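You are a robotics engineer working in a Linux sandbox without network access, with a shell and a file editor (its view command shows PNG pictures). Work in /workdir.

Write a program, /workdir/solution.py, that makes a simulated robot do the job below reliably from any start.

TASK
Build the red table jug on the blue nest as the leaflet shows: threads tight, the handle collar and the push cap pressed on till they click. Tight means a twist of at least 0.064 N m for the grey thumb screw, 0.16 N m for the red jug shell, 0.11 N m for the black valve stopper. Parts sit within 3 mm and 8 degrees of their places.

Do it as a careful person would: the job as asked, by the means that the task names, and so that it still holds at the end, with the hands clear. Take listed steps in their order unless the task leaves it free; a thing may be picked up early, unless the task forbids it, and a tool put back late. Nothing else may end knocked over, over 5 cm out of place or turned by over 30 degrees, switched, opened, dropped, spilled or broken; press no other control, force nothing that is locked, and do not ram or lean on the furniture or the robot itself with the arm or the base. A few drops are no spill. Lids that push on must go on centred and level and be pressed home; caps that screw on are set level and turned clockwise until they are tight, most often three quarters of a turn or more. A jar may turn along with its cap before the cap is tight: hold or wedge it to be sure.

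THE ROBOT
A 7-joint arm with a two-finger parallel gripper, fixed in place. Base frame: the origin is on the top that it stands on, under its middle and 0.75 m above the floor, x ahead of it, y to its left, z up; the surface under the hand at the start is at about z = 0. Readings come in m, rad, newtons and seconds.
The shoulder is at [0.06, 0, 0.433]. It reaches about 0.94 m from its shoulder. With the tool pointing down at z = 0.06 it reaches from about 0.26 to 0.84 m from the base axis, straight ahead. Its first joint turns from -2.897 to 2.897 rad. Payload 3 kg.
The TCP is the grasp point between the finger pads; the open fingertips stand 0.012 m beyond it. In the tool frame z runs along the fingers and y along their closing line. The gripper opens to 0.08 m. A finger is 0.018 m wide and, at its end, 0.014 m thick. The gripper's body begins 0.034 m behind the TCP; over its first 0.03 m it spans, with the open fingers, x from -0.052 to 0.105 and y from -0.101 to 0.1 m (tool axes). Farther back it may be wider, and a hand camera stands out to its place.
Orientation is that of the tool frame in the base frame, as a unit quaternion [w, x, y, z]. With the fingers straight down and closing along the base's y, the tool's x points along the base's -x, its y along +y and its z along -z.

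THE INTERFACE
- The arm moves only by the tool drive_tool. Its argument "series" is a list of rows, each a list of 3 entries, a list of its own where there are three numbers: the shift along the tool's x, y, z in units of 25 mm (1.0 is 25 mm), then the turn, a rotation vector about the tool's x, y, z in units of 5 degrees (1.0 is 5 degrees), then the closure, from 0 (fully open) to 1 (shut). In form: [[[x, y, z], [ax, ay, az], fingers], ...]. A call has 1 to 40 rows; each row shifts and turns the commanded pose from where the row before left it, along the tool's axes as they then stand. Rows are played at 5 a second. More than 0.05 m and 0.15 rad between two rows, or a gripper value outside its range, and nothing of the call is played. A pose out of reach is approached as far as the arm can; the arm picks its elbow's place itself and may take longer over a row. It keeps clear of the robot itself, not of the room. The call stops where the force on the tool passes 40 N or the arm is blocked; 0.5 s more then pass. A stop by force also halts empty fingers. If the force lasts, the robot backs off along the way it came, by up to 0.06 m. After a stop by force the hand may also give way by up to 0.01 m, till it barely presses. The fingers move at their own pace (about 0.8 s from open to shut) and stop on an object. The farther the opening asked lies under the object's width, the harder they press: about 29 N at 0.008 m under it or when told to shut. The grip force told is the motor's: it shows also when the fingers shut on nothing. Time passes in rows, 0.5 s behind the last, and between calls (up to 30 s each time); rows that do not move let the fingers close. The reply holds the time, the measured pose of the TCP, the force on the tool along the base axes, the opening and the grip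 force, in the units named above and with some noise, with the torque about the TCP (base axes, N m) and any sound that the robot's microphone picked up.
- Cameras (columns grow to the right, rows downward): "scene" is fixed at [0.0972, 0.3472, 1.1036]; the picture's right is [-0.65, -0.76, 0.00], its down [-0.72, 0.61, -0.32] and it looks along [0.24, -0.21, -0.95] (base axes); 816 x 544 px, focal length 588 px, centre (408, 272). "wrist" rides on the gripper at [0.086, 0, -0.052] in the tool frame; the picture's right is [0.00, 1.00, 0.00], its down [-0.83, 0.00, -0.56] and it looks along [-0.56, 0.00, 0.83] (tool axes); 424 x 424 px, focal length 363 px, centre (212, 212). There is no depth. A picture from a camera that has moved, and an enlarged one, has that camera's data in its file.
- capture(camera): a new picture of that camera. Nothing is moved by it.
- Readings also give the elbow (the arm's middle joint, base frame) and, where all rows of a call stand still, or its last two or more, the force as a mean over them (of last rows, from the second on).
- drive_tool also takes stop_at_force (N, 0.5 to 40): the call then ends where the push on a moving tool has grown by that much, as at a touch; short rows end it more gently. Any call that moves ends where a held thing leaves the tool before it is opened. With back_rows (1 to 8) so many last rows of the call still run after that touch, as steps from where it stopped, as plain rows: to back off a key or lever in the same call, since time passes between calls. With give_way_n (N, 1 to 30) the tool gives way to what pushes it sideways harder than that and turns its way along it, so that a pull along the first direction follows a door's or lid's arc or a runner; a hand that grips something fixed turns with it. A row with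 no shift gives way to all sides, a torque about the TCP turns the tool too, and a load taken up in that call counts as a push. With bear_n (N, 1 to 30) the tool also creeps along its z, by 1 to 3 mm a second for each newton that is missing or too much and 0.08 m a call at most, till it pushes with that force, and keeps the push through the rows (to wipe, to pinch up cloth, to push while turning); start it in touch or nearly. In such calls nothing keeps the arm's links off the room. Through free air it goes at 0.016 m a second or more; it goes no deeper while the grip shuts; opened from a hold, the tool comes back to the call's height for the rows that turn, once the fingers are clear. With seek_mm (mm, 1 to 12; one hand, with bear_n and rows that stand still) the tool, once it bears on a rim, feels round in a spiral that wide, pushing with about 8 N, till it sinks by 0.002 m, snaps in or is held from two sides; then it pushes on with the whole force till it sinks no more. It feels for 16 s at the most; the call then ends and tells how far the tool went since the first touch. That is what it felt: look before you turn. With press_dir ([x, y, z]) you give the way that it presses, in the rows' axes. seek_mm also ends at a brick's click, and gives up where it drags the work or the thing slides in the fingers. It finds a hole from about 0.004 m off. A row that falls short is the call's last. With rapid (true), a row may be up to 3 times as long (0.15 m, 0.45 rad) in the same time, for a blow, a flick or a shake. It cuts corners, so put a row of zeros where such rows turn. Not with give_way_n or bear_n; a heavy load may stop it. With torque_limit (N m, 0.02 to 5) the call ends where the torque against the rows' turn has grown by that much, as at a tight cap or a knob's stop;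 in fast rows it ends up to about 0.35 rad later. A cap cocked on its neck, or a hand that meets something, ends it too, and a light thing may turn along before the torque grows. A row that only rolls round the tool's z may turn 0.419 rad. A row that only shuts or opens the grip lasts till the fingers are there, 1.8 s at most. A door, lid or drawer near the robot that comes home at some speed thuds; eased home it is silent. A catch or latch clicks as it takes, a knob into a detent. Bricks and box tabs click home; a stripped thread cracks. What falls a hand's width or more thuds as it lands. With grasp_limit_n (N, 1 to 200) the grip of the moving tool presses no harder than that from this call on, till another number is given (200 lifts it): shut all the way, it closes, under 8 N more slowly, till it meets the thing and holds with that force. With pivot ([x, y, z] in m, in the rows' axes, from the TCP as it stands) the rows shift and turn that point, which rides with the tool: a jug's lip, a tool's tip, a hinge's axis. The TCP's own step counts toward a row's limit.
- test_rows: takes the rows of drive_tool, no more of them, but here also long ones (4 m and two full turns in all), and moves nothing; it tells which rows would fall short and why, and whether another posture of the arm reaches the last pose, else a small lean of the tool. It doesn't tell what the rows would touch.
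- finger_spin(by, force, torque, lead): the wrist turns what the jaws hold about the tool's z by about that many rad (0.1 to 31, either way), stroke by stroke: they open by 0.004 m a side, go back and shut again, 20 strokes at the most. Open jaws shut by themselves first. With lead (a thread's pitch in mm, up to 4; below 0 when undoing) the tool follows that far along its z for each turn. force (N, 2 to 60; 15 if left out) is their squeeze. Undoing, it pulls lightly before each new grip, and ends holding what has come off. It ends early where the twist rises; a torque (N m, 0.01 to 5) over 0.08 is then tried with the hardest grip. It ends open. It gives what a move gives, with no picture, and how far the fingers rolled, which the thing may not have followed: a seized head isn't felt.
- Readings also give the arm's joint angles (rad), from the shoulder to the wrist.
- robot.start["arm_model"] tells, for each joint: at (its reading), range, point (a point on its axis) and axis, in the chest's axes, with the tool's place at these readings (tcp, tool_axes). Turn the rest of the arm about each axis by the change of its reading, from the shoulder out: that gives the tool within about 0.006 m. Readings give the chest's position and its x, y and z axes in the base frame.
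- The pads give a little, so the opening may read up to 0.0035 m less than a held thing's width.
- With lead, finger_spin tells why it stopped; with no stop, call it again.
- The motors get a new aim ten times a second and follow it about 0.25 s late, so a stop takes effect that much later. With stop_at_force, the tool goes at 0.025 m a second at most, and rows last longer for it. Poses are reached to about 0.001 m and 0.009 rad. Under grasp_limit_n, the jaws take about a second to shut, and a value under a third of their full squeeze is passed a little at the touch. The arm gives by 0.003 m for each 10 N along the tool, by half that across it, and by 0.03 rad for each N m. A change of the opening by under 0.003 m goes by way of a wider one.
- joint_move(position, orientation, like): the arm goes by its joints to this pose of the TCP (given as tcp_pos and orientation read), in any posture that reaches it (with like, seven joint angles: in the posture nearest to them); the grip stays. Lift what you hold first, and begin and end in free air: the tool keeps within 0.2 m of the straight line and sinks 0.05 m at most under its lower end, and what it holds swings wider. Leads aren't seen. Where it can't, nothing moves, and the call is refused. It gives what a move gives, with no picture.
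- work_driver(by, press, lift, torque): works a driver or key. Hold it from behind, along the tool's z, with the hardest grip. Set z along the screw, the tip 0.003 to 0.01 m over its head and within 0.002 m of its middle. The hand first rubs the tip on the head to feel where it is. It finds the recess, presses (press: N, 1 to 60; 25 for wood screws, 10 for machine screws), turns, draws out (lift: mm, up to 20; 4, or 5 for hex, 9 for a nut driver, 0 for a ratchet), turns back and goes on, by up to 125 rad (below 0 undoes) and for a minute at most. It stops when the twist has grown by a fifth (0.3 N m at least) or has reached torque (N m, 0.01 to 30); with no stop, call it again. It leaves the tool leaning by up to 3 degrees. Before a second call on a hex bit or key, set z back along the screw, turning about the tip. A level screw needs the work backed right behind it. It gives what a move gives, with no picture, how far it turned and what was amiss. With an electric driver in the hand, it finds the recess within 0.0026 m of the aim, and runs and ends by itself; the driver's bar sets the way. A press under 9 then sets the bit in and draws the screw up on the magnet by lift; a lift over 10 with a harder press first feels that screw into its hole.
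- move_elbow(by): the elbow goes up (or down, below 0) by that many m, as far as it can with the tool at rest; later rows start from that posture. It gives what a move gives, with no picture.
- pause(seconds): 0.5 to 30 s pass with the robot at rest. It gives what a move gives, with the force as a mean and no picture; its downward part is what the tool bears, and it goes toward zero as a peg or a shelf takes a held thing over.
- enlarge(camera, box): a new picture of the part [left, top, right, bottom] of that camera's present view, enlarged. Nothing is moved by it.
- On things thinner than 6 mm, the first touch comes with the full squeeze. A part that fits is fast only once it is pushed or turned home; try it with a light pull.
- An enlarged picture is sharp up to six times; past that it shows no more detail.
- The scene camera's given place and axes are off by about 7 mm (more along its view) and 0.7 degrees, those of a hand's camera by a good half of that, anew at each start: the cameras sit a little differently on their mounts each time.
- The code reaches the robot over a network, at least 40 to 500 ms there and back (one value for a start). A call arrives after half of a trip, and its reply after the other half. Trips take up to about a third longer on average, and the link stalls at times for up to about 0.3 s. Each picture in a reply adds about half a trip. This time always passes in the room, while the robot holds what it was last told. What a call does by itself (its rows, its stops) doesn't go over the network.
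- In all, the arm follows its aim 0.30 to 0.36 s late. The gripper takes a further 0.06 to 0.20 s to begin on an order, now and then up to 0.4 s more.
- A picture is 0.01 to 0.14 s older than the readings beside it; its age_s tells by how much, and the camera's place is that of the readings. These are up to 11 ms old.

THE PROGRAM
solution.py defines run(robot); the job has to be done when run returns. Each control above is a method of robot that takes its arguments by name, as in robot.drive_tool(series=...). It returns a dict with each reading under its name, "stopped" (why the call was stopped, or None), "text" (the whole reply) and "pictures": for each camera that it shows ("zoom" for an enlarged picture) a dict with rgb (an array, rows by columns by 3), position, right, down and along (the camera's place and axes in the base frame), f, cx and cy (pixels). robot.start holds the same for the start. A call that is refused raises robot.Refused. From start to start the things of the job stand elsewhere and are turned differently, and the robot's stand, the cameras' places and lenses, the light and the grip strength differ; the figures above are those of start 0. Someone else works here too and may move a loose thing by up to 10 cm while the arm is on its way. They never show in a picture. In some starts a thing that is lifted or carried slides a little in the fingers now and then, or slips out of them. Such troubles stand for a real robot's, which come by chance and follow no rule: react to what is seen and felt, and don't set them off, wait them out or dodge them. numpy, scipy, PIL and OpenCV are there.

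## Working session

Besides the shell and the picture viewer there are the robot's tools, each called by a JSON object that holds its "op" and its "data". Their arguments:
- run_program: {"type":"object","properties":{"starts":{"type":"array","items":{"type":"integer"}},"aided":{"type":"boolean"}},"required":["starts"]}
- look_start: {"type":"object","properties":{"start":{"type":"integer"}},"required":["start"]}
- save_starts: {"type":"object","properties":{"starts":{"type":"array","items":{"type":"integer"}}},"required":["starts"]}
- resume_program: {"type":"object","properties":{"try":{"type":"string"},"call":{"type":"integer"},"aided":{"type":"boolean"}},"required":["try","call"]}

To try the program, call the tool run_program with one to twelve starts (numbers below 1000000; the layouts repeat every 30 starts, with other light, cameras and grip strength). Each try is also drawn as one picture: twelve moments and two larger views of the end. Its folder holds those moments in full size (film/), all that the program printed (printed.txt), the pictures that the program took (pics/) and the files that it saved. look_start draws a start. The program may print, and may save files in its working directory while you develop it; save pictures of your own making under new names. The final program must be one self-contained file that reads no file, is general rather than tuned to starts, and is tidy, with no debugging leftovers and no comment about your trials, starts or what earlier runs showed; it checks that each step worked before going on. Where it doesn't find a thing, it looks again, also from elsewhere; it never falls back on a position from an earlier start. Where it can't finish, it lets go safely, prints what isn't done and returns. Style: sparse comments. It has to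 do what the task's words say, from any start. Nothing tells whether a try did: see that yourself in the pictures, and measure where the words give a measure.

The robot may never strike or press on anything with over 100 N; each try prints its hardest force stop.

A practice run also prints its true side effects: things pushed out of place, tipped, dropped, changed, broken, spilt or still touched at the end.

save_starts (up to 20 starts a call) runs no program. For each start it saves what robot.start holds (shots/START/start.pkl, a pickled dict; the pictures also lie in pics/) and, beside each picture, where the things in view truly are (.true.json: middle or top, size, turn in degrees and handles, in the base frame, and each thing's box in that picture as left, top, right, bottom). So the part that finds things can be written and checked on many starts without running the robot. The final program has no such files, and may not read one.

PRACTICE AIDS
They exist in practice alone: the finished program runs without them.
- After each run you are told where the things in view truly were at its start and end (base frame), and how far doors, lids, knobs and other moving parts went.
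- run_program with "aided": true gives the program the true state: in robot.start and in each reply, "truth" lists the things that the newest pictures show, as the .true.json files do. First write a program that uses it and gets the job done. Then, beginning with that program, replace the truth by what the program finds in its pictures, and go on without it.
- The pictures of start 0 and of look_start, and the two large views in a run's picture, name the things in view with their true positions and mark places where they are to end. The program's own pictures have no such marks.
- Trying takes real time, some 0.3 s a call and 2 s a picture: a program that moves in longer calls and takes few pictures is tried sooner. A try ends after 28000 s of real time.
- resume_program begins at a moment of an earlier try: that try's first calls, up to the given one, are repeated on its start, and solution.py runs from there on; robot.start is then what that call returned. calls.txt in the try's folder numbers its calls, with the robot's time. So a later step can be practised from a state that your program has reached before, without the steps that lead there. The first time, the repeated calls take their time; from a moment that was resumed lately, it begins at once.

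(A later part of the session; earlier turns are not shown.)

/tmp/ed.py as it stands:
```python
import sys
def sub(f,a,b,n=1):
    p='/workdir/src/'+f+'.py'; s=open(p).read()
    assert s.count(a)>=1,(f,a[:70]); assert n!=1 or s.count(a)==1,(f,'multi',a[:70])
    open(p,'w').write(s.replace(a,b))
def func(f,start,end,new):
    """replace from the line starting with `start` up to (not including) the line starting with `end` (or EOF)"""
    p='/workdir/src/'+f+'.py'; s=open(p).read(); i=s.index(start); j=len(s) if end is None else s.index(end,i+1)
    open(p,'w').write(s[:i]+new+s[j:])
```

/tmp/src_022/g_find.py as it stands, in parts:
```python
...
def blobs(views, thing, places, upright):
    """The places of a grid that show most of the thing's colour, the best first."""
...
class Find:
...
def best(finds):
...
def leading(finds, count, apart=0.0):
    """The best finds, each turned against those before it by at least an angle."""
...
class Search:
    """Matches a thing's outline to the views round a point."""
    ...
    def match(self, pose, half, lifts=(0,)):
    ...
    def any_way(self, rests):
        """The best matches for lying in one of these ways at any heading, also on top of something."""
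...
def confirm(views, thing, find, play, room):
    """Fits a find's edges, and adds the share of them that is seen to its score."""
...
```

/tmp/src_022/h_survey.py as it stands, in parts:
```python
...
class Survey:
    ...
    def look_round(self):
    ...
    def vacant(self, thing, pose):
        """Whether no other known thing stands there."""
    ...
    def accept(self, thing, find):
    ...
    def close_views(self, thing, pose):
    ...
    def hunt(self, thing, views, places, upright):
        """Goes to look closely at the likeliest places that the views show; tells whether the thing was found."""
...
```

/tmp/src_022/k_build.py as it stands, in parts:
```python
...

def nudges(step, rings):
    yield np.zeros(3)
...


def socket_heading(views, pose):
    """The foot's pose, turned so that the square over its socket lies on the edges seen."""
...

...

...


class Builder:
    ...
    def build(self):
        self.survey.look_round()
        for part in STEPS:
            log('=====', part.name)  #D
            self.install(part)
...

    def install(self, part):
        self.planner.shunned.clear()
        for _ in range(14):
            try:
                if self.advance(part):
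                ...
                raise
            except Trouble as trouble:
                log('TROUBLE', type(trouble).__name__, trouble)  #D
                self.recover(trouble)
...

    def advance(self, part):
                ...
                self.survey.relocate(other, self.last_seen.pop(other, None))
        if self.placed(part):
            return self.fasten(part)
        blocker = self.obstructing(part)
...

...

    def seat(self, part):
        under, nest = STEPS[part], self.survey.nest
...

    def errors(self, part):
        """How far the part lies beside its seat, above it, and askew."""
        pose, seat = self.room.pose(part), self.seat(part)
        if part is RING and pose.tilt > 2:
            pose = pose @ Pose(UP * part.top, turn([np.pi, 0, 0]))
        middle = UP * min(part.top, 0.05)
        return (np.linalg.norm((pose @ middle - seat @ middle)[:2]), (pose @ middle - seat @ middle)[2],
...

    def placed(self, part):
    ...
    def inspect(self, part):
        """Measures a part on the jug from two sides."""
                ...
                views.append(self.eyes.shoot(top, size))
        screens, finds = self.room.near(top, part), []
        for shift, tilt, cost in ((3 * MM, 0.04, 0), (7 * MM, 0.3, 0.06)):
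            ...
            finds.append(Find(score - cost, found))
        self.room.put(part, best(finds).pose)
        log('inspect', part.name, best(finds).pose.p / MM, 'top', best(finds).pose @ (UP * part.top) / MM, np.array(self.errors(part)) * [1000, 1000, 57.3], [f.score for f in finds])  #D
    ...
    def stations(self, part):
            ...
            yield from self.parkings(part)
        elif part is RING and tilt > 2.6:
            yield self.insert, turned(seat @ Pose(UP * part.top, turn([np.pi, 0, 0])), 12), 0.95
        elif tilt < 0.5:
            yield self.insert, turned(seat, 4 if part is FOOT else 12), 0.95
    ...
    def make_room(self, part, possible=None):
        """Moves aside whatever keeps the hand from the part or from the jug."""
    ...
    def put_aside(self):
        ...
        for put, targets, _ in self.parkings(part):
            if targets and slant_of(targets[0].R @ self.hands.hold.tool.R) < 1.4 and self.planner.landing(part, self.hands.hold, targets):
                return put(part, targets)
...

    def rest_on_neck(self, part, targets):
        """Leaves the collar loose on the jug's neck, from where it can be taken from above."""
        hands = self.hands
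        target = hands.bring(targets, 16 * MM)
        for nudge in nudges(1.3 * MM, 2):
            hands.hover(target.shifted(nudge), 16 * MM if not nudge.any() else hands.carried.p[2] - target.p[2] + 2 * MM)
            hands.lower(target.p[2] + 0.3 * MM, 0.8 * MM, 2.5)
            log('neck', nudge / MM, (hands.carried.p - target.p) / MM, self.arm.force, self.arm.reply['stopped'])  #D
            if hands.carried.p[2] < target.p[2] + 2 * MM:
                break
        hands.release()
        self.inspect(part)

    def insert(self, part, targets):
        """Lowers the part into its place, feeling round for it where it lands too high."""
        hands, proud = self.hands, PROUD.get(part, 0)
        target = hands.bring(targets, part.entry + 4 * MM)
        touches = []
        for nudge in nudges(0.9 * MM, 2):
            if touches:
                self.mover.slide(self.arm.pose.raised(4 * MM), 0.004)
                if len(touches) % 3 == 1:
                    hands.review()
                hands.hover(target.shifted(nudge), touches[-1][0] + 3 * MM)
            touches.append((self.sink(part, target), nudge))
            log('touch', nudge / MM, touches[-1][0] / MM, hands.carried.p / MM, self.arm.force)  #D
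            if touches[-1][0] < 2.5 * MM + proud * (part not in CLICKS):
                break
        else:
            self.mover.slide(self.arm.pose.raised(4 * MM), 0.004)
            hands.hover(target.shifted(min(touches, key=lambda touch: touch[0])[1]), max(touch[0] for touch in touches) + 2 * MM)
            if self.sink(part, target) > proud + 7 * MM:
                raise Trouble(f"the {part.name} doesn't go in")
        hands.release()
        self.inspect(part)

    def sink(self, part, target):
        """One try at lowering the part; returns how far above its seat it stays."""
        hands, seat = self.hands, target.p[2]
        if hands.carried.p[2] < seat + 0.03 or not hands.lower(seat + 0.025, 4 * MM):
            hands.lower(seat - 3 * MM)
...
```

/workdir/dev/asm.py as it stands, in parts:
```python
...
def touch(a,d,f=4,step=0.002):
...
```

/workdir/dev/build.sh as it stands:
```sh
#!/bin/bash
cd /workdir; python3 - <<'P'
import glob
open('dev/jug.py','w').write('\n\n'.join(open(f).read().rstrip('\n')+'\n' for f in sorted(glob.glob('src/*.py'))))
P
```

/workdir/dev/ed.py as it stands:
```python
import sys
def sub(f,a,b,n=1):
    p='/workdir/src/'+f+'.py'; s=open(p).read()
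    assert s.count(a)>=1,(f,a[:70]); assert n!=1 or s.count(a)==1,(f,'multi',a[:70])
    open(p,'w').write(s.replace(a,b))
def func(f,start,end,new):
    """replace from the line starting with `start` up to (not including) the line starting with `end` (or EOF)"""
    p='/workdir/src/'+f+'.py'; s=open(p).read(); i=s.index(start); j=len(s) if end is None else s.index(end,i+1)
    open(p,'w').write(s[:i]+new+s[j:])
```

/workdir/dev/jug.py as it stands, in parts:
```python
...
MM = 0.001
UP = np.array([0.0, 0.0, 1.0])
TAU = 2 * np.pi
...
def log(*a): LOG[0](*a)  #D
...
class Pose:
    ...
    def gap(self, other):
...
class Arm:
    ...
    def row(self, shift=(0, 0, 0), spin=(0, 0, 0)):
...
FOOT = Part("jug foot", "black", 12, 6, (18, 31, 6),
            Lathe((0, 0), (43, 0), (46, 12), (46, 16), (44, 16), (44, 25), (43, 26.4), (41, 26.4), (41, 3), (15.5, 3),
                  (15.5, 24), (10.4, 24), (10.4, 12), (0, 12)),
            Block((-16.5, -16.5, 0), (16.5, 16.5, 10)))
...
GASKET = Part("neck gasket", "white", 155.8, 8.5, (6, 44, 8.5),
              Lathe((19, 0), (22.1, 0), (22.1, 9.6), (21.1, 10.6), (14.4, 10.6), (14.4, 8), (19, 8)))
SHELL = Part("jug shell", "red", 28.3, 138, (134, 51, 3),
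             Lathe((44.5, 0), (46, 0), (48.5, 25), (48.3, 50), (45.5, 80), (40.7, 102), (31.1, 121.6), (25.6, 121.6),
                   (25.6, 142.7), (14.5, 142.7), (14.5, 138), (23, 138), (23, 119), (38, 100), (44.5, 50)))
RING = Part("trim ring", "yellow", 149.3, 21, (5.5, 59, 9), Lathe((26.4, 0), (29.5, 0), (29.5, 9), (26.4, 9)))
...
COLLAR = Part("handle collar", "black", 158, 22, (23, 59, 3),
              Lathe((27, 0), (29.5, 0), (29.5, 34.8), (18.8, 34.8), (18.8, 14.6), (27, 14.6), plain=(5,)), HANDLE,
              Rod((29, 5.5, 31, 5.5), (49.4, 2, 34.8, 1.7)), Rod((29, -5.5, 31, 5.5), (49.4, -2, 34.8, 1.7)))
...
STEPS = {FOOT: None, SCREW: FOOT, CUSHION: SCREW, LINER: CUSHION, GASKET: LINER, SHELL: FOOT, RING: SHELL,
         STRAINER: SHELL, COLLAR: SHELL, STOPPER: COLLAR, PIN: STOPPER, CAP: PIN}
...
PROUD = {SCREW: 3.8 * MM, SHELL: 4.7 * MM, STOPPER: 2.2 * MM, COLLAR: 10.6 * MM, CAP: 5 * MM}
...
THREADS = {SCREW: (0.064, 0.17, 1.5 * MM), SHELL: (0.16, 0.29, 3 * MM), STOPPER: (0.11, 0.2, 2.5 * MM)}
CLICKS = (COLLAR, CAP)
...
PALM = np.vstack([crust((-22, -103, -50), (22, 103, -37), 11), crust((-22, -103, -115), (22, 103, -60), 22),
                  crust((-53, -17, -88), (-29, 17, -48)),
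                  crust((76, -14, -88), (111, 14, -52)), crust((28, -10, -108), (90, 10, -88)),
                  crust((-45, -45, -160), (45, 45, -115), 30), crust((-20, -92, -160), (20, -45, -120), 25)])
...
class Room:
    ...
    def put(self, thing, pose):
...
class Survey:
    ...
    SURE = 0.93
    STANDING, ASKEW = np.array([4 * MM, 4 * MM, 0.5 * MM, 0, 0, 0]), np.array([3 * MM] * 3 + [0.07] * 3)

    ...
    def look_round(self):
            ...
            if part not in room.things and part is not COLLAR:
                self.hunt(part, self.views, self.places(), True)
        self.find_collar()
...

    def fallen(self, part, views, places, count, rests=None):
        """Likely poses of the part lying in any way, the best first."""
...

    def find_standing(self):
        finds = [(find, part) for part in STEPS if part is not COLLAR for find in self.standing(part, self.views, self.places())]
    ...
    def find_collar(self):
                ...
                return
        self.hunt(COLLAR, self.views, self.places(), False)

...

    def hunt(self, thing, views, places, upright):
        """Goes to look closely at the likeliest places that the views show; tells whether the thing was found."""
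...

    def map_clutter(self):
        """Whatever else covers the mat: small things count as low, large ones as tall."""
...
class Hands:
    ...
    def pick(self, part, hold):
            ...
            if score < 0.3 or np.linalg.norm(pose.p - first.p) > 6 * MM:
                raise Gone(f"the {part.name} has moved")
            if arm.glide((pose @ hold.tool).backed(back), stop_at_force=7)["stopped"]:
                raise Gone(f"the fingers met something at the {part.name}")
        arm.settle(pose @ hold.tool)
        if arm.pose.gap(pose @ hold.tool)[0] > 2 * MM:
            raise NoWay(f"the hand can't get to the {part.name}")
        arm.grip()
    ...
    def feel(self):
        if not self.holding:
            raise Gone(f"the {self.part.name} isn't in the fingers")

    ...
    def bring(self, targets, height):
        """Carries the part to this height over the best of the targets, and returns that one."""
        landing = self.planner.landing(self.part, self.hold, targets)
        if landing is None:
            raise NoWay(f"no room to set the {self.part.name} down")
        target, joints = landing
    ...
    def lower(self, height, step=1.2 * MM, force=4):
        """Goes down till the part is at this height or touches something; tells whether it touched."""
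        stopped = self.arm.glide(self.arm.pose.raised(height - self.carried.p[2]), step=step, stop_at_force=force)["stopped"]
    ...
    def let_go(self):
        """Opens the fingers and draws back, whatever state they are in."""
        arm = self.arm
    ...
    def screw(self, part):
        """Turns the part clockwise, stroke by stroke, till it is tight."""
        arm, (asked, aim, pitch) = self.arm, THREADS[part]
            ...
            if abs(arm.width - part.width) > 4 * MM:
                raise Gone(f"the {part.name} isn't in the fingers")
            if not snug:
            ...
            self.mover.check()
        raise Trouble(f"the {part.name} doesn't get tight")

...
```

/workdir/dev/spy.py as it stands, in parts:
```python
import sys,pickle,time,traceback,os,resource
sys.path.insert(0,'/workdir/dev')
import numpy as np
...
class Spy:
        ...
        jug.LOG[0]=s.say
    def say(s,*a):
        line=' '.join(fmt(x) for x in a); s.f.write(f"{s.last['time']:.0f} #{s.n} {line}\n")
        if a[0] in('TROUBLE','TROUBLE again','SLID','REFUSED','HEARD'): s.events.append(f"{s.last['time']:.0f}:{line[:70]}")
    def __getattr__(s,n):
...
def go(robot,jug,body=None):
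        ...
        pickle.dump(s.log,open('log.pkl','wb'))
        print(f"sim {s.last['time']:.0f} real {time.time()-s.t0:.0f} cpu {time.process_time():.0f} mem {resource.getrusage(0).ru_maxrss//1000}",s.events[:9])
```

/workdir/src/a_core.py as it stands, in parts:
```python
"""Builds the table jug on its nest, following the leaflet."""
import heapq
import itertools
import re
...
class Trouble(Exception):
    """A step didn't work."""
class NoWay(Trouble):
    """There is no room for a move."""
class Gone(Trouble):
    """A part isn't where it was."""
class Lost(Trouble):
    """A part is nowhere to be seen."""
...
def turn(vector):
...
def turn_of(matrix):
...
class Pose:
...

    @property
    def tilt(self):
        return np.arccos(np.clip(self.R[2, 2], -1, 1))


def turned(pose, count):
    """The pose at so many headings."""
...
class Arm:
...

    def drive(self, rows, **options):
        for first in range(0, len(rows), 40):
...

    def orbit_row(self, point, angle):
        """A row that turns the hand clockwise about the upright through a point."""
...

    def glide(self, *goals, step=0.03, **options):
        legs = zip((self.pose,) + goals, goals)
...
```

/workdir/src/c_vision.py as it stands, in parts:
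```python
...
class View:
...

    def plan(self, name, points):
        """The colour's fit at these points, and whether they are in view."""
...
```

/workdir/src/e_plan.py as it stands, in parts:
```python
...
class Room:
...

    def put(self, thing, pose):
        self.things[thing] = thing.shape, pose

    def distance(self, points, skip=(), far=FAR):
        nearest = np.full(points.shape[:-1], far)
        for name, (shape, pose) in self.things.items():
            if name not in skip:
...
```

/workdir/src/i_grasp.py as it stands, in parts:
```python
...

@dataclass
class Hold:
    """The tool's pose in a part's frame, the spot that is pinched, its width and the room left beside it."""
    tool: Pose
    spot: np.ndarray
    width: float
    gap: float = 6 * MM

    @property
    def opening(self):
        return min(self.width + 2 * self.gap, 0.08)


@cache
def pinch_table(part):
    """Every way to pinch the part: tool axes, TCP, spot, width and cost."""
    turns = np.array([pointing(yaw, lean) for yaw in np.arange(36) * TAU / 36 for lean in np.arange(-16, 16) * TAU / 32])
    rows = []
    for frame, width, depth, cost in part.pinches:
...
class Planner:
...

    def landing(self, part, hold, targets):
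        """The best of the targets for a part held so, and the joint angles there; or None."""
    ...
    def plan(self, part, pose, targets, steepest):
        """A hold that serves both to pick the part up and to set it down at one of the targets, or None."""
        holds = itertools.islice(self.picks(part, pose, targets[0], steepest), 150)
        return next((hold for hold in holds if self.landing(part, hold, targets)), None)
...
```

```bash
cd /workdir && cat > src/j_hands.py <<'E'
# ---------------------------------------------------------------- picking, placing, turning

class Hands:
    def __init__(self, eyes):
        self.eyes, self.mover, self.arm, self.room = eyes, eyes.mover, eyes.arm, eyes.mover.room
        self.planner = Planner(self.mover)
        self.part = self.hold = self.edges = None
        self.screwed = 0.0

    def pick(self, part, hold):
        arm = self.arm
        pose = self.approach(part, hold)
        arm.grip()
        tool = pose.inverse() @ arm.pose
        tool.p += tool.R[:, 1] * (tool.R[:, 1] @ (hold.spot - tool.p))
        self.part, self.hold, self.screwed = part, replace(hold, tool=tool), 0.0
        del self.room.things[part]
        self.feel()
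        view = self.eyes.shoot()
        self.refit_hold(view, part.shape, 3 * MM)
        self.edges = as_seen(view, part.shape, self.carried) or part.shape
        self.mover.slide(arm.pose.raised(22 * MM), 0.012)
        self.review()

    def approach(self, part, hold):
        """Brings the open fingers round the part, looking twice on the way, since it may be moved meanwhile."""
        arm, views = self.arm, []
        pose = first = self.room.pose(part)
        arm.open_to(hold.opening)
        self.mover.travel((pose @ hold.tool).backed(Planner.BACK), self.planner.reach(pose @ hold.tool))
        rise, loose = (0, 0) if first.p[2] == 0 else (0.7 * MM, 0.02)
        spin = 0.02 if part in (FOOT, COLLAR) or first.tilt > 0.1 else 0
        for play, back in ((4 * MM, 22 * MM), (1.5 * MM, 3 * MM)):
            views.append(self.eyes.shoot(pose @ part.shape.middle, max(3 * part.shape.span, 0.08)))
            pose, score = refit(views, part.shape, pose, [play, play, rise, loose, loose, spin], screens=self.room.near(pose.p, part))
            log('sight', part.name, (pose.p - first.p) / MM, pose.p / MM, score, 0.0)  #D
            if score < 0.34 or np.linalg.norm(pose.p - first.p) > 6 * MM:
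                raise Gone(f"the {part.name} has moved")
            if arm.glide((pose @ hold.tool).backed(back), stop_at_force=7)["stopped"]:
                raise Gone(f"the hand met something at the {part.name}")
        arm.settle(pose @ hold.tool)
        if arm.pose.gap(pose @ hold.tool)[0] > 2.5 * MM:
            raise NoWay(f"the hand can't get to the {part.name}")
        return pose

    @property
    def holding(self):
        return self.part is not None and -5 * MM < self.arm.width - self.hold.width < 2.5 * MM

    @property
    def carried(self):
        return self.arm.pose @ self.hold.tool.inverse()

    def feel(self):
        if not self.holding:
            raise Gone(f"the {self.part.name} isn't in the fingers")

    def refit_hold(self, view, shape, least):
        """Takes note if the part clearly sits elsewhere between the fingers; returns how well it is seen."""
        pose = self.carried
        frame = Pose(pose @ self.hold.spot, self.arm.pose.R)
        _, unmoved = refit([view], shape, pose, [0.5 * MM, 0.4 * MM, 0.5 * MM, 0.002, 0.005, 0.002], frame)
        found, score = refit([view], shape, pose, [5 * MM, 0.4 * MM, 7 * MM, 0.002, 0.2, 0.002], frame)
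        change = frame.inverse() @ found @ pose.inverse() @ frame
        log('held' if least < 2 * MM else 'grip', self.part.name, change.p / MM, np.degrees(turn_of(change.R)), score, unmoved, self.arm.width / MM, 'at', pose.p / MM)  #D
        if score > max(unmoved + 0.1, 0.4) and np.linalg.norm(change.p) + 0.03 * abs(turn_of(change.R)[1]) > least:
            log('SLID', self.part.name, change.p / MM, np.degrees(turn_of(change.R))[1])  #D
            self.hold.tool = found.inverse() @ self.arm.pose
        self.mover.load = self.hold.tool.inverse() @ self.part.shape.skin
        return max(score, unmoved)

    def review(self):
        """Compares how the part sits between the fingers with how it sat when it was gripped."""
        self.feel()
        view = self.eyes.shoot()
        if self.refit_hold(view, self.edges, 1.5 * MM) < 0.4:
            self.refit_hold(view, self.part.shape, 3 * MM)

    def bring(self, targets, height):
        """Carries the part to this height over the best of the targets, and returns that one."""
        landing = self.planner.landing(self.part, self.hold, targets, height)
        if landing is None:
            raise NoWay(f"no room to set the {self.part.name} down")
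        target, joints = landing
        over = (target @ self.hold.tool).raised(height + 12 * MM)
        self.mover.travel(over, self.mover.onward(over, joints))
        self.review()
        self.hover(target, height)
        return target

    def hover(self, target, height):
        self.arm.settle((target @ self.hold.tool).raised(height))
        self.feel()

    def lower(self, height, step=1.2 * MM, force=4):
        """Goes down till the part is at this height or touches something; tells whether it touched."""
        stopped = self.arm.glide(self.arm.pose.raised(height - self.carried.p[2]), step=step, stop_at_force=force)["stopped"]
        self.feel()
        return bool(stopped)

    def bear(self, force, rows=None, **options):
        """Pushes down, during the rows or else for a moment."""
        reply = self.arm.drive(rows or [self.arm.row()] * 6, bear_n=force, press_dir=(-self.arm.pose.R[2]).tolist(), **options)
        if not rows: log('bear', force, self.arm.pose.p / MM, self.arm.force)  #D
        return reply

    def release(self):
        arm, part = self.arm, self.part
        self.room.put(part, self.carried)
        arm.open_to(self.hold.width + 7 * MM)
        self.part, self.mover.load = None, np.zeros((0, 3))
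        self.mover.slide(arm.pose.backed(35 * MM), 0.015)

    def let_go(self):
        """Opens the fingers and draws back, whatever state they are in."""
        arm = self.arm
        if arm.closure == 1:
            arm.open_to(min(arm.width + 10 * MM, 0.08))
        self.part, self.mover.load = None, np.zeros((0, 3))
        back = arm.pose.backed(40 * MM)
        if self.room.clearance(back @ hand(arm.width)) >= min(self.room.clearance(arm.pose @ hand(arm.width)), 5 * MM):
            arm.glide(back, step=0.015)

    def press(self, part):
        """Presses on the part's top with the fingertips till it clicks."""
        arm, tool = self.arm, self.planner.poke(part)
        arm.open_to(max(part.width - 20 * MM, 0) * (part is COLLAR))
        self.mover.travel(tool.raised(25 * MM))
        arm.settle(tool.raised(6 * MM))
        arm.glide(tool.raised(-6 * MM), step=1.2 * MM, stop_at_force=4)
        for force in (10, 18, 28):
            if not arm.latched:
                self.bear(force)
        self.mover.slide(arm.pose.raised(30 * MM))

    def twist(self, axis, readings):
        """The mean torque about the upright through a point."""
        arm = self.arm
        return np.mean([arm.rest()["torque"][2] + np.cross(arm.pose.p - axis, arm.force)[2] for _ in range(readings)])

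    def screw(self, part, stroke):
        """Turns the part clockwise, stroke by stroke, till it is tight."""
        arm, (_, aim, pitch, length) = self.arm, THREADS[part]
        opening = part.width + 9 * MM
        arm.open_to(opening)
        self.mover.travel(stroke.tool.raised(35 * MM))
        zero, snug, limit = self.twist(stroke.axis, 5), False, max(self.screwed, length) + 1.2 * TAU
        while self.screwed < limit:
            grip = stroke.tool.raised(max(length - self.screwed, 0) * pitch / TAU + MM)
            if arm.glide(grip, stop_at_force=7)["stopped"]:
                raise Trouble(f"the fingers met something at the {part.name}")
            arm.settle(grip)
            arm.grip()
            if abs(arm.width - part.width) > 4 * MM:
                raise Gone(f"the {part.name} isn't in the fingers")
            if not snug:
                rows, angle = [arm.row()] * 2, 0.0
                while angle < stroke.angle:
                    step = np.interp(self.screwed + angle - length, (-1.2, -0.8, 0.9, 1.5), (0.14, 0.035, 0.035, 0.07))
                    rows.append(arm.row(*stroke.step(step)))
                    angle += step
                snug = bool(self.bear(4, rows, torque_limit=max(0.55 * aim, 0.09))["stopped"])
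                log('stroke', self.screwed, stroke.done(arm.pose), stroke.angle, arm.pose.p / MM, arm.force, arm.reply['torque'], snug)  #D
            tight, snug = self.tighten(part, stroke, zero) if snug else (False, False)
            angle = stroke.done(arm.pose)
            self.screwed += angle
            arm.open_to(opening)
            if tight:
                return self.mover.slide(arm.pose.raised(35 * MM), 0.015)
            self.mover.slide(arm.pose.raised(grip.p[2] + 2 * MM - arm.pose.p[2]))
            count = int(np.ceil(abs(angle) / (0.35 if stroke.tool.tilt > 3.1 else 0.14))) or 1
            arm.drive([arm.row(*stroke.step(-angle / count))] * count)
            self.mover.check()
        raise Trouble(f"the {part.name} doesn't get tight")

    def tighten(self, part, stroke, zero):
        """Goes on in small steps, measuring the twist; tells whether the part is tight, and whether it is still snug."""
        arm, (asked, aim, _, _), twists = self.arm, THREADS[part], [0.0]
        while stroke.done(arm.pose) < stroke.angle + 0.12:
            arm.drive([arm.row(*stroke.step(0.012 if twists[-1] > 0.04 else 0.02))])
            twists.append(self.twist(stroke.axis, 2) - zero)
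            if twists[-1] > aim:
                twists[-1] = 0.4 * twists[-1] + 0.6 * (self.twist(stroke.axis, 3) - zero)
            tight = twists[-1] > aim or (len(twists) > 12 and min(twists[-12:]) > 1.2 * asked) or "pop" in arm.sounds
            if tight or (len(twists) > 12 and max(twists[-6:]) < 0.05):
                log('tight' if tight else 'slack', self.screwed + stroke.done(arm.pose), np.array(twists), zero)  #D
                return tight, False
        log('steps', np.array(twists))  #D
        return False, True
E
python3 - <<'P'
import sys; sys.path.insert(0,'/workdir/dev')
from ed import *
func('a_core','    def orbit_row','    def glide','')
sub('a_core','''    def drive(self''','''    @property
    def latched(self):
        """Whether something has been heard to click on, and not to come off since."""
        return [sound for sound in ["pop", *self.sounds] if sound in ("snap", "click", "pop")][-1] != "pop"

    def drive(self''')
sub('i_grasp','''@cache
def pinch_table''','''@dataclass
class Stroke:
    """A clockwise turn of the hand about the upright through a point, from a first pose."""
    axis: np.ndarray
    tool: Pose
    angle: float

    def step(self, angle):
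        """The shift and the turn, in the tool's axes, that go on by an angle."""
        step = self.tool.inverse() @ Pose(self.axis, yawed(-angle)) @ self.tool.shifted(-self.axis)
        return step.p, turn_of(step.R)

    def done(self, pose):
        return (heading(self.tool.R[:, 1]) - heading(pose.R[:, 1]) + 1) % TAU - 1


@cache
def pinch_table''')
func('i_grasp','    def landing','    def plan','''    def landing(self, part, hold, targets, height):
        """The best of the targets for a part that is held so and comes down from a height, and the joint angles there; or None."""
        kinematics, opened, options = self.mover.kinematics, hand(hold.width + 7 * MM), []
        for i, target in enumerate(targets):
            tool = target @ hold.tool
            if all(kinematics.roomy(tool.raised(rise)) for rise in np.linspace(0, max(height + 12 * MM, 35 * MM), 4)):
                way = spread([tool.raised(2.5 * MM), tool.raised(20 * MM), tool.backed(15 * MM), tool.backed(40 * MM)], opened)
                clearance = self.room.clearance(way, (part,))
                cost = crowding(clearance[0]) + crowding(clearance[1:].min())
                joints = self.mover.posture(tool) if cost < np.inf else None
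                if joints is not None:
                    cost += kinematics.strain(joints) + 0.02 * np.abs(joints - self.mover.arm.joints).sum()
                    options.append((cost, i, target, joints))
        return min(options)[2:] if options else None

''')
func('i_grasp','''        holds = itertools''',None,'''        holds = itertools.islice(self.picks(part, pose, targets[0], steepest), 200)
        height = part.entry + 4 * MM if targets[0].p[2] > 0.1 or part is SHELL else 16 * MM
        return next((hold for hold in holds if self.landing(part, hold, targets, height)), None)

    def stroke(self, part):
        """The widest free stroke for screwing the part down, or None. The hand leans only if it must."""
        spot = self.room.pose(part) @ (UP * part.spot) * [1, 1, 0] + UP * (part.seat + part.spot)
        jug, step = [thing for thing in STEPS if self.room.in_jug(thing)], 0.07
        outline, found = np.vstack([hand(part.width + 9 * MM), PALM + 7 * MM * UP]), Stroke(spot, None, 0.5)
        for lean in (0, 0.25, 0.4, 0.55):
            aside = 5 * MM * (lean > 0)
            depth = 12 * MM - (12 * MM - part.depth - (9 * MM - aside) * np.sin(lean)) / np.cos(lean)
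            poses = [Pose(spot, pointing(heading(spot) + angle, lean)) @ Pose([aside, 0, -depth]) for angle in np.arange(3.15, -1.6, -step)]
            free = self.room.distance(spread(poses, outline), jug).min(1) > 7 * MM
            for i in np.flatnonzero(free):
                joints = self.mover.posture(poses[i])
                free[i] = joints is not None and abs(joints[2]) < 0.5 and self.mover.kinematics.roomy(poses[i].raised(0.035))
            for run, in ndimage.find_objects(ndimage.label(free)[0]):
                angle = min((run.stop - run.start - 3) * step, 4.3)
                if angle > found.angle:
                    found = Stroke(spot, poses[run.start], angle)
            if found.angle > 1.3:
                break
        return found if found.tool else None

    def poke(self, part):
        """The tool's pose with the fingertips on the middle of the part's top."""
        top = self.room.pose(part) @ (UP * part.top)
        for lean, swing in itertools.product((0, 0.2, 0.35, 0.5), (0, 0.5, -0.5, 1, -1, 1.5, 2, 2.5)):
            tool = Pose(top, pointing(heading(top) + swing, lean)) @ Pose([7 * MM * (lean > 0), 0, -12 * MM])
            if (self.room.distance(tool @ hand(part.width), (part,)).min() > 5 * MM
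                    and self.mover.posture(tool) is not None and self.mover.posture(tool.raised(0.03)) is not None):
                return tool
        raise NoWay(f"no room to press the {part.name}")
''')
sub('e_plan','''    def put(self, thing, pose):
''','''    def put(self, thing, pose):
        if thing is RING and pose.tilt > TAU / 4:
            pose = pose @ Pose(UP * thing.top, turn([np.pi, 0, 0]))
        if pose.tilt < 0.06 and abs(pose.p[2]) < 2.5 * MM:
            pose = Pose(pose @ (UP * thing.mark) * [1, 1, 0], yawed(heading(pose.R[:, 0])))
''')
# ---- survey
sub('h_survey','np.array([4 * MM, 4 * MM, 0.5 * MM, 0, 0, 0])','np.array([4 * MM, 4 * MM, 0, 0, 0, 0])')
sub('h_survey','''                self.hunt(part, self.views, self.places(), True)''','''                self.hunt(part, self.standing(part, self.views, self.places()))''')
sub('h_survey','''        self.hunt(COLLAR, self.views, self.places(), False)''','''        self.hunt(COLLAR, self.fallen(COLLAR, self.views, self.spots(COLLAR, self.views, self.places())))''')
func('h_survey','    def fallen','    def find_standing','''    def spots(self, part, views, places):
        """The places where most of the part's colour lies."""
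        return [spot for spot in blobs(views, part, places, False) if self.room.distance(spot[None] + 0.02 * UP, ("clutter", "tall")) > 0
                and self.vacant(part, Pose(spot + 0.5 * UP - part.shape.core))][:3]

    def fallen(self, part, views, spots, rests=None):
        """Likely poses of the part lying in any way near the spots, the best first."""
        finds = []
        for spot in spots:
            search = Search(views, part, spot + min(part.shape.high[1], part.top / 2) * UP, min(0.5 * part.shape.span, 0.03) + 0.006)
            finds += search.any_way(part.shape.rests if rests is None else rests)
        return leading([confirm(views, part, find, self.ASKEW, self.room) for find in leading(finds, 4)], 3)

''')
func('h_survey','    def hunt','    def map_clutter','''    def hunt(self, part, finds):
        """Goes to look closely at the likeliest finds; tells whether the part was found."""
        tried = []
        for find in leading(finds, 5):
            spot = find.pose @ part.shape.core * [1, 1, 0]
            log('hunt', part.name, find.score, spot / MM)  #D
            if all(np.linalg.norm(spot - other) > part.shape.span / 2 for other in tried):
                tried.append(spot)
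                if self.accept(part, self.examine(part, self.close_views(part, find.pose), spot)):
                    return True
        return False

    def examine(self, part, views, spot):
        """The best pose for the part in close views of a spot."""
        found = best(self.fallen(part, views, [spot]))
        if found.score < self.SURE + 0.15:
            sides = [0.0] if part.shape.round else np.arange(8) * TAU / 8
            leaning = [turn([0, tilt, 0]) @ yawed(side) for tilt in (0.65, 1.3, 1.9, 2.5) for side in sides]
            found = best([found, *self.fallen(part, views, [spot], leaning)])
        return found

    def relocate(self, part, near):
        """Finds a part that was moved or dropped near a point, or else anywhere on the bench."""
        self.room.things.pop(part, None)
        self.mover.rise(0.21)
        self.room.floor = 0.15
        try:
            for attempt in range(3):
                if attempt == 0 and near is not None:
                    views = self.eyes.orbit(near * [1, 1, 0], 0.4, (-1.0, 0.3, 1.6, 2.9), skip=list(self.room.things))
                    places = self.places(near, 0.2)
                else:
                    views, places = self.sweep(attempt), self.places()
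                standing = self.standing(part, views, places) if views and part is not COLLAR else []
                if views and self.hunt(part, standing + self.fallen(part, views, self.spots(part, views, places))):
                    return
        finally:
            self.room.floor = 0.0
        raise Lost(f"the {part.name} wasn't found")

''')
# ---- builder
func('k_build','def nudges','def socket_heading','''def nudges(step, turns=()):
    """Small steps round a place, the nearest first."""
    yield Pose()
    for ring in (1, 2):
        yield from (Pose(R=yawed(ring * angle)) for angle in turns)
        yield from (Pose(ring * step * spoke(k * TAU / (6 * ring))) for k in np.arange(6 * ring) * 5 % (6 * ring))


''')
sub('k_build','''        self.planner.shunned.clear()
''','''        self.planner.shunned.clear()
        self.arm.sounds.clear()
''')
sub('k_build','''        self.survey.look_round()
''','''        self.survey.look_round()
        log('DUMP', 'room')  #D
''')
sub('k_build','''            except Trouble as trouble:
                log('TROUBLE', ''','''            except (Trouble, self.arm.robot.Refused) as trouble:
                log('TROUBLE', ''')
sub('k_build','''        if self.placed(part):
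''','''        if self.placed(part) or (part in CLICKS and self.arm.latched):
''')
sub('k_build','''        if part is RING and pose.tilt > 2:
            pose = pose @ Pose(UP * part.top, turn([np.pi, 0, 0]))
''','')
sub('k_build','''        elif part is RING and tilt > 2.6:
            yield self.insert, turned(seat @ Pose(UP * part.top, turn([np.pi, 0, 0])), 12), 0.95
''','')
func('k_build','    def seat','    def errors','''    def top(self, part):
        return self.room.pose(part) @ (UP * part.top)

    def seat(self, part):
        nest = self.survey.nest
        centre = nest.p if STEPS[part] is None else self.top(STEPS[part])
        # Tightening the stopper takes up the foot's play and turns the collar clockwise by about this much.
        return Pose([*centre[:2], part.seat], nest.R @ yawed(0.02 * (part is COLLAR)))

''')
func('k_build','''        screens, finds = self.room.near(top, part), []''','''        self.room.put(part, best(finds).pose)''','''        screens, finds, guesses = self.room.near(top, part), [], [pose]
        if part is COLLAR and views:
            search = Search(views, part, pose @ part.shape.core, 0.03)
            guesses.append(best(search.match(guess, 0, np.arange(8) * 2 * MM) for guess in turned(self.seat(part), 90)).pose)
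        for guess, (shift, tilt, cost) in itertools.product(guesses, ((3 * MM, 0.04, 0), (7 * MM, 0.3, 0.06))):
            play = [shift, shift, shift, tilt, tilt, 0.08 * (part in (FOOT, COLLAR))]
            found, score = refit(views, part.shape, guess, play, Pose(guess @ (UP * part.top)), screens) if views else (pose, 0.0)
            finds.append(Find(score - cost, found))
''')
sub('k_build','self.planner.landing(part, self.hands.hold, targets)','self.planner.landing(part, self.hands.hold, targets, 10 * MM)')
func('k_build','    def rest_on_neck',None,'''    def rest_on_neck(self, part, targets):
        """Leaves the collar loose on the jug's neck, from where it can be taken from above."""
        hands = self.hands
        target, height = hands.bring(targets, part.entry + 4 * MM), part.entry + 4 * MM
        for nudge in nudges(1.2 * MM):
            hands.hover(target @ nudge, height)
            hands.lower(part.seat + 4 * MM, 0.8 * MM, 2.5)
            height = hands.carried.p[2] - part.seat + 2 * MM
            log('neck', nudge.p / MM, (hands.carried.p - target.p) / MM, self.arm.force)  #D
            if height < 14.3 * MM:
                break
        hands.release()
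        self.inspect(part)

    def insert(self, part, targets):
        hands = self.hands
        target = hands.bring(targets, part.entry + 4 * MM)
        if part is SHELL:
            # Its neck has to pass the gasket before its rim meets the foot.
            self.grope(part, Pose([*self.top(GASKET)[:2], part.seat + 13 * MM], target.R), 11 * MM, 1.5 * MM)
        self.grope(part, target, min(part.entry + 4 * MM, 40 * MM), PROUD.get(part, 0) * (part not in CLICKS) + 2.5 * MM)
        hands.release()
        self.inspect(part)

    def grope(self, part, target, start, slack):
        """Lowers the part to within the slack of the target, feeling round for the way in where it lands too high."""
        hands, touches = self.hands, []
        if hands.carried.p[2] > target.p[2] + start + 2 * MM:
            hands.lower(target.p[2] + start, 4 * MM)
        height = hands.carried.p[2] - target.p[2]
        for nudge in [*nudges(0.9 * MM, (0.07, -0.07) * (part is FOOT)), None]:
            if height < slack or (part in CLICKS and self.arm.latched):
                return
            if self.arm.force[2] > 1.5 or touches:
                height += 3 * MM
                self.mover.slide(self.arm.pose.raised(3 * MM), 0.004)
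            if len(touches) % 3 == 1:
                hands.review()
            if nudge is None:
                nudge, height = min(touches, key=lambda touch: touch[0])[1], max(touch[0] for touch in touches) + 2 * MM
            hands.hover(target @ nudge, height)
            height = self.sink(part, target.p[2], slack)
            touches.append((height, nudge))
            log('touch', nudge.p / MM, height / MM, hands.carried.p / MM, self.arm.force)  #D
        if height > slack + 4.5 * MM:
            raise Trouble(f"the {part.name} doesn't go in")

    def sink(self, part, level, slack):
        """One try at lowering the part; returns how far above the level it stays."""
        hands = self.hands
        for _ in range(3):
            if not hands.lower(level - 2 * MM):
                hands.lower(level - 3.5 * MM * (level < part.seat + MM) - 2 * MM) if level < part.seat + MM else None
            hands.bear(6 if part in CLICKS else 4)
            if hands.carried.p[2] < level + slack or self.arm.force[2] > 2.5:
                break
        for force in (10, 16):
            if part in CLICKS and not self.arm.latched and hands.carried.p[2] < level + 0.55 * part.entry:
                hands.bear(force)
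        hands.feel()
        return hands.carried.p[2] - level

    def fasten(self, part):
        """Screws a placed part down or presses it home, and tells whether it then sits on its seat."""
        self.moving = part
        if part in THREADS:
            stroke = self.planner.stroke(part)
            if stroke is None:
                self.make_room(part, lambda: self.planner.stroke(part))
                return False
            log('arc', stroke.angle, np.pi - stroke.tool.tilt)  #D
            self.hands.screw(part, stroke)
            self.room.put(part, self.room.pose(part).raised(part.seat - self.room.pose(part).p[2]))
            self.inspect(part)
            if "pop" in self.arm.sounds and not self.arm.latched:
                self.hands.press(part)
        elif part in CLICKS and not self.arm.latched:
            self.hands.press(part)
            self.inspect(part)
            if not self.arm.latched:
                raise Trouble(f"the {part.name} doesn't click")
        beside, above, askew = self.errors(part)
        return part in CLICKS or (beside < 3 * MM and above < 2.2 * MM and askew < 0.1)


def run(robot):
    builder = Builder(robot)
    try:
        builder.build()
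        print("The jug is built.")
    except (Trouble, robot.Refused) as trouble:
        print(f"Stopped, as {trouble}. Not fitted: {', '.join(part.name for part in builder.loose())}.")
        with contextlib.suppress(Trouble, robot.Refused):
            builder.hands.let_go()
            builder.mover.rise(0.3)
''')
sub('k_build','''            if not hands.lower(level - 2 * MM):
                hands.lower(level - 3.5 * MM * (level < part.seat + MM) - 2 * MM) if level < part.seat + MM else None
''','''            hands.lower(level - 3 * MM)
''')
sub('a_core','import heapq\n','import contextlib\nimport heapq\n')
sub('j_hands','''        arm.open_to(max(part.width - 20 * MM, 0) * (part is COLLAR))''','''        arm.open_to(max(part.width - 25 * MM, 0))''')
P
python3 - <<'P'
s=open('/workdir/dev/spy.py').read()
s=s.replace('''    def say(s,*a):
''','''    def dump(s,tag,*extra):
        s.nd=getattr(s,'nd',0)+1
        if s.nd>6: return
        b=s.b; T={(k if isinstance(k,str) else 'T:'+k.name):(v[0] if k in('walls','clutter','tall','camera') else None,v[1]) for k,v in b.room.things.items()}
        pickle.dump(dict(things=T,floor=b.room.floor,pose=b.arm.pose,joints=b.arm.joints,width=b.arm.width,load=b.mover.load,nest=b.survey.nest,low=b.survey.low,high=b.survey.high,extra=extra,tint=b.eyes.tint),open(f'dump_{tag}_{s.n}.pkl','wb'))
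    def say(s,*a):
        if a[0]=='DUMP': return s.dump(*a[1:])
''')
s=s.replace("in('TROUBLE','TROUBLE again','SLID','REFUSED','HEARD')","in('TROUBLE','TROUBLE again','SLID','REFUSED') or (a[0]=='HEARD' and a[1]!='snap')").replace("line[:70]","line.replace('TROUBLE ','')[:48]").replace("s.events[:9]","s.events[:6]")
open('/workdir/dev/spy.py','w').write(s)
P
bash dev/build.sh; python3 -c "import solution"; sed -n 1,140p src/k_build.py | grep -n 'turned(seat.raised'
```

```text
(no output)
```

```bash
cd /workdir; wc -l src/*.py; cat dev/build.sh; cat solution.py
```

```text
   251 src/a_core.py
   208 src/b_shapes.py
   199 src/c_vision.py
    75 src/d_parts.py
   191 src/e_plan.py
   131 src/f_eyes.py
   136 src/g_find.py
   266 src/h_survey.py
   142 src/i_grasp.py
   189 src/j_hands.py
   353 src/k_build.py
  2141 total
#!/bin/bash
cd /workdir; python3 - <<'P'
import glob
open('dev/jug.py','w').write('\n\n'.join(open(f).read().rstrip('\n')+'\n' for f in sorted(glob.glob('src/*.py'))))
P
import sys; sys.path.insert(0,'/workdir/dev')
import spy, jug
def run(robot): spy.go(robot,jug)
```

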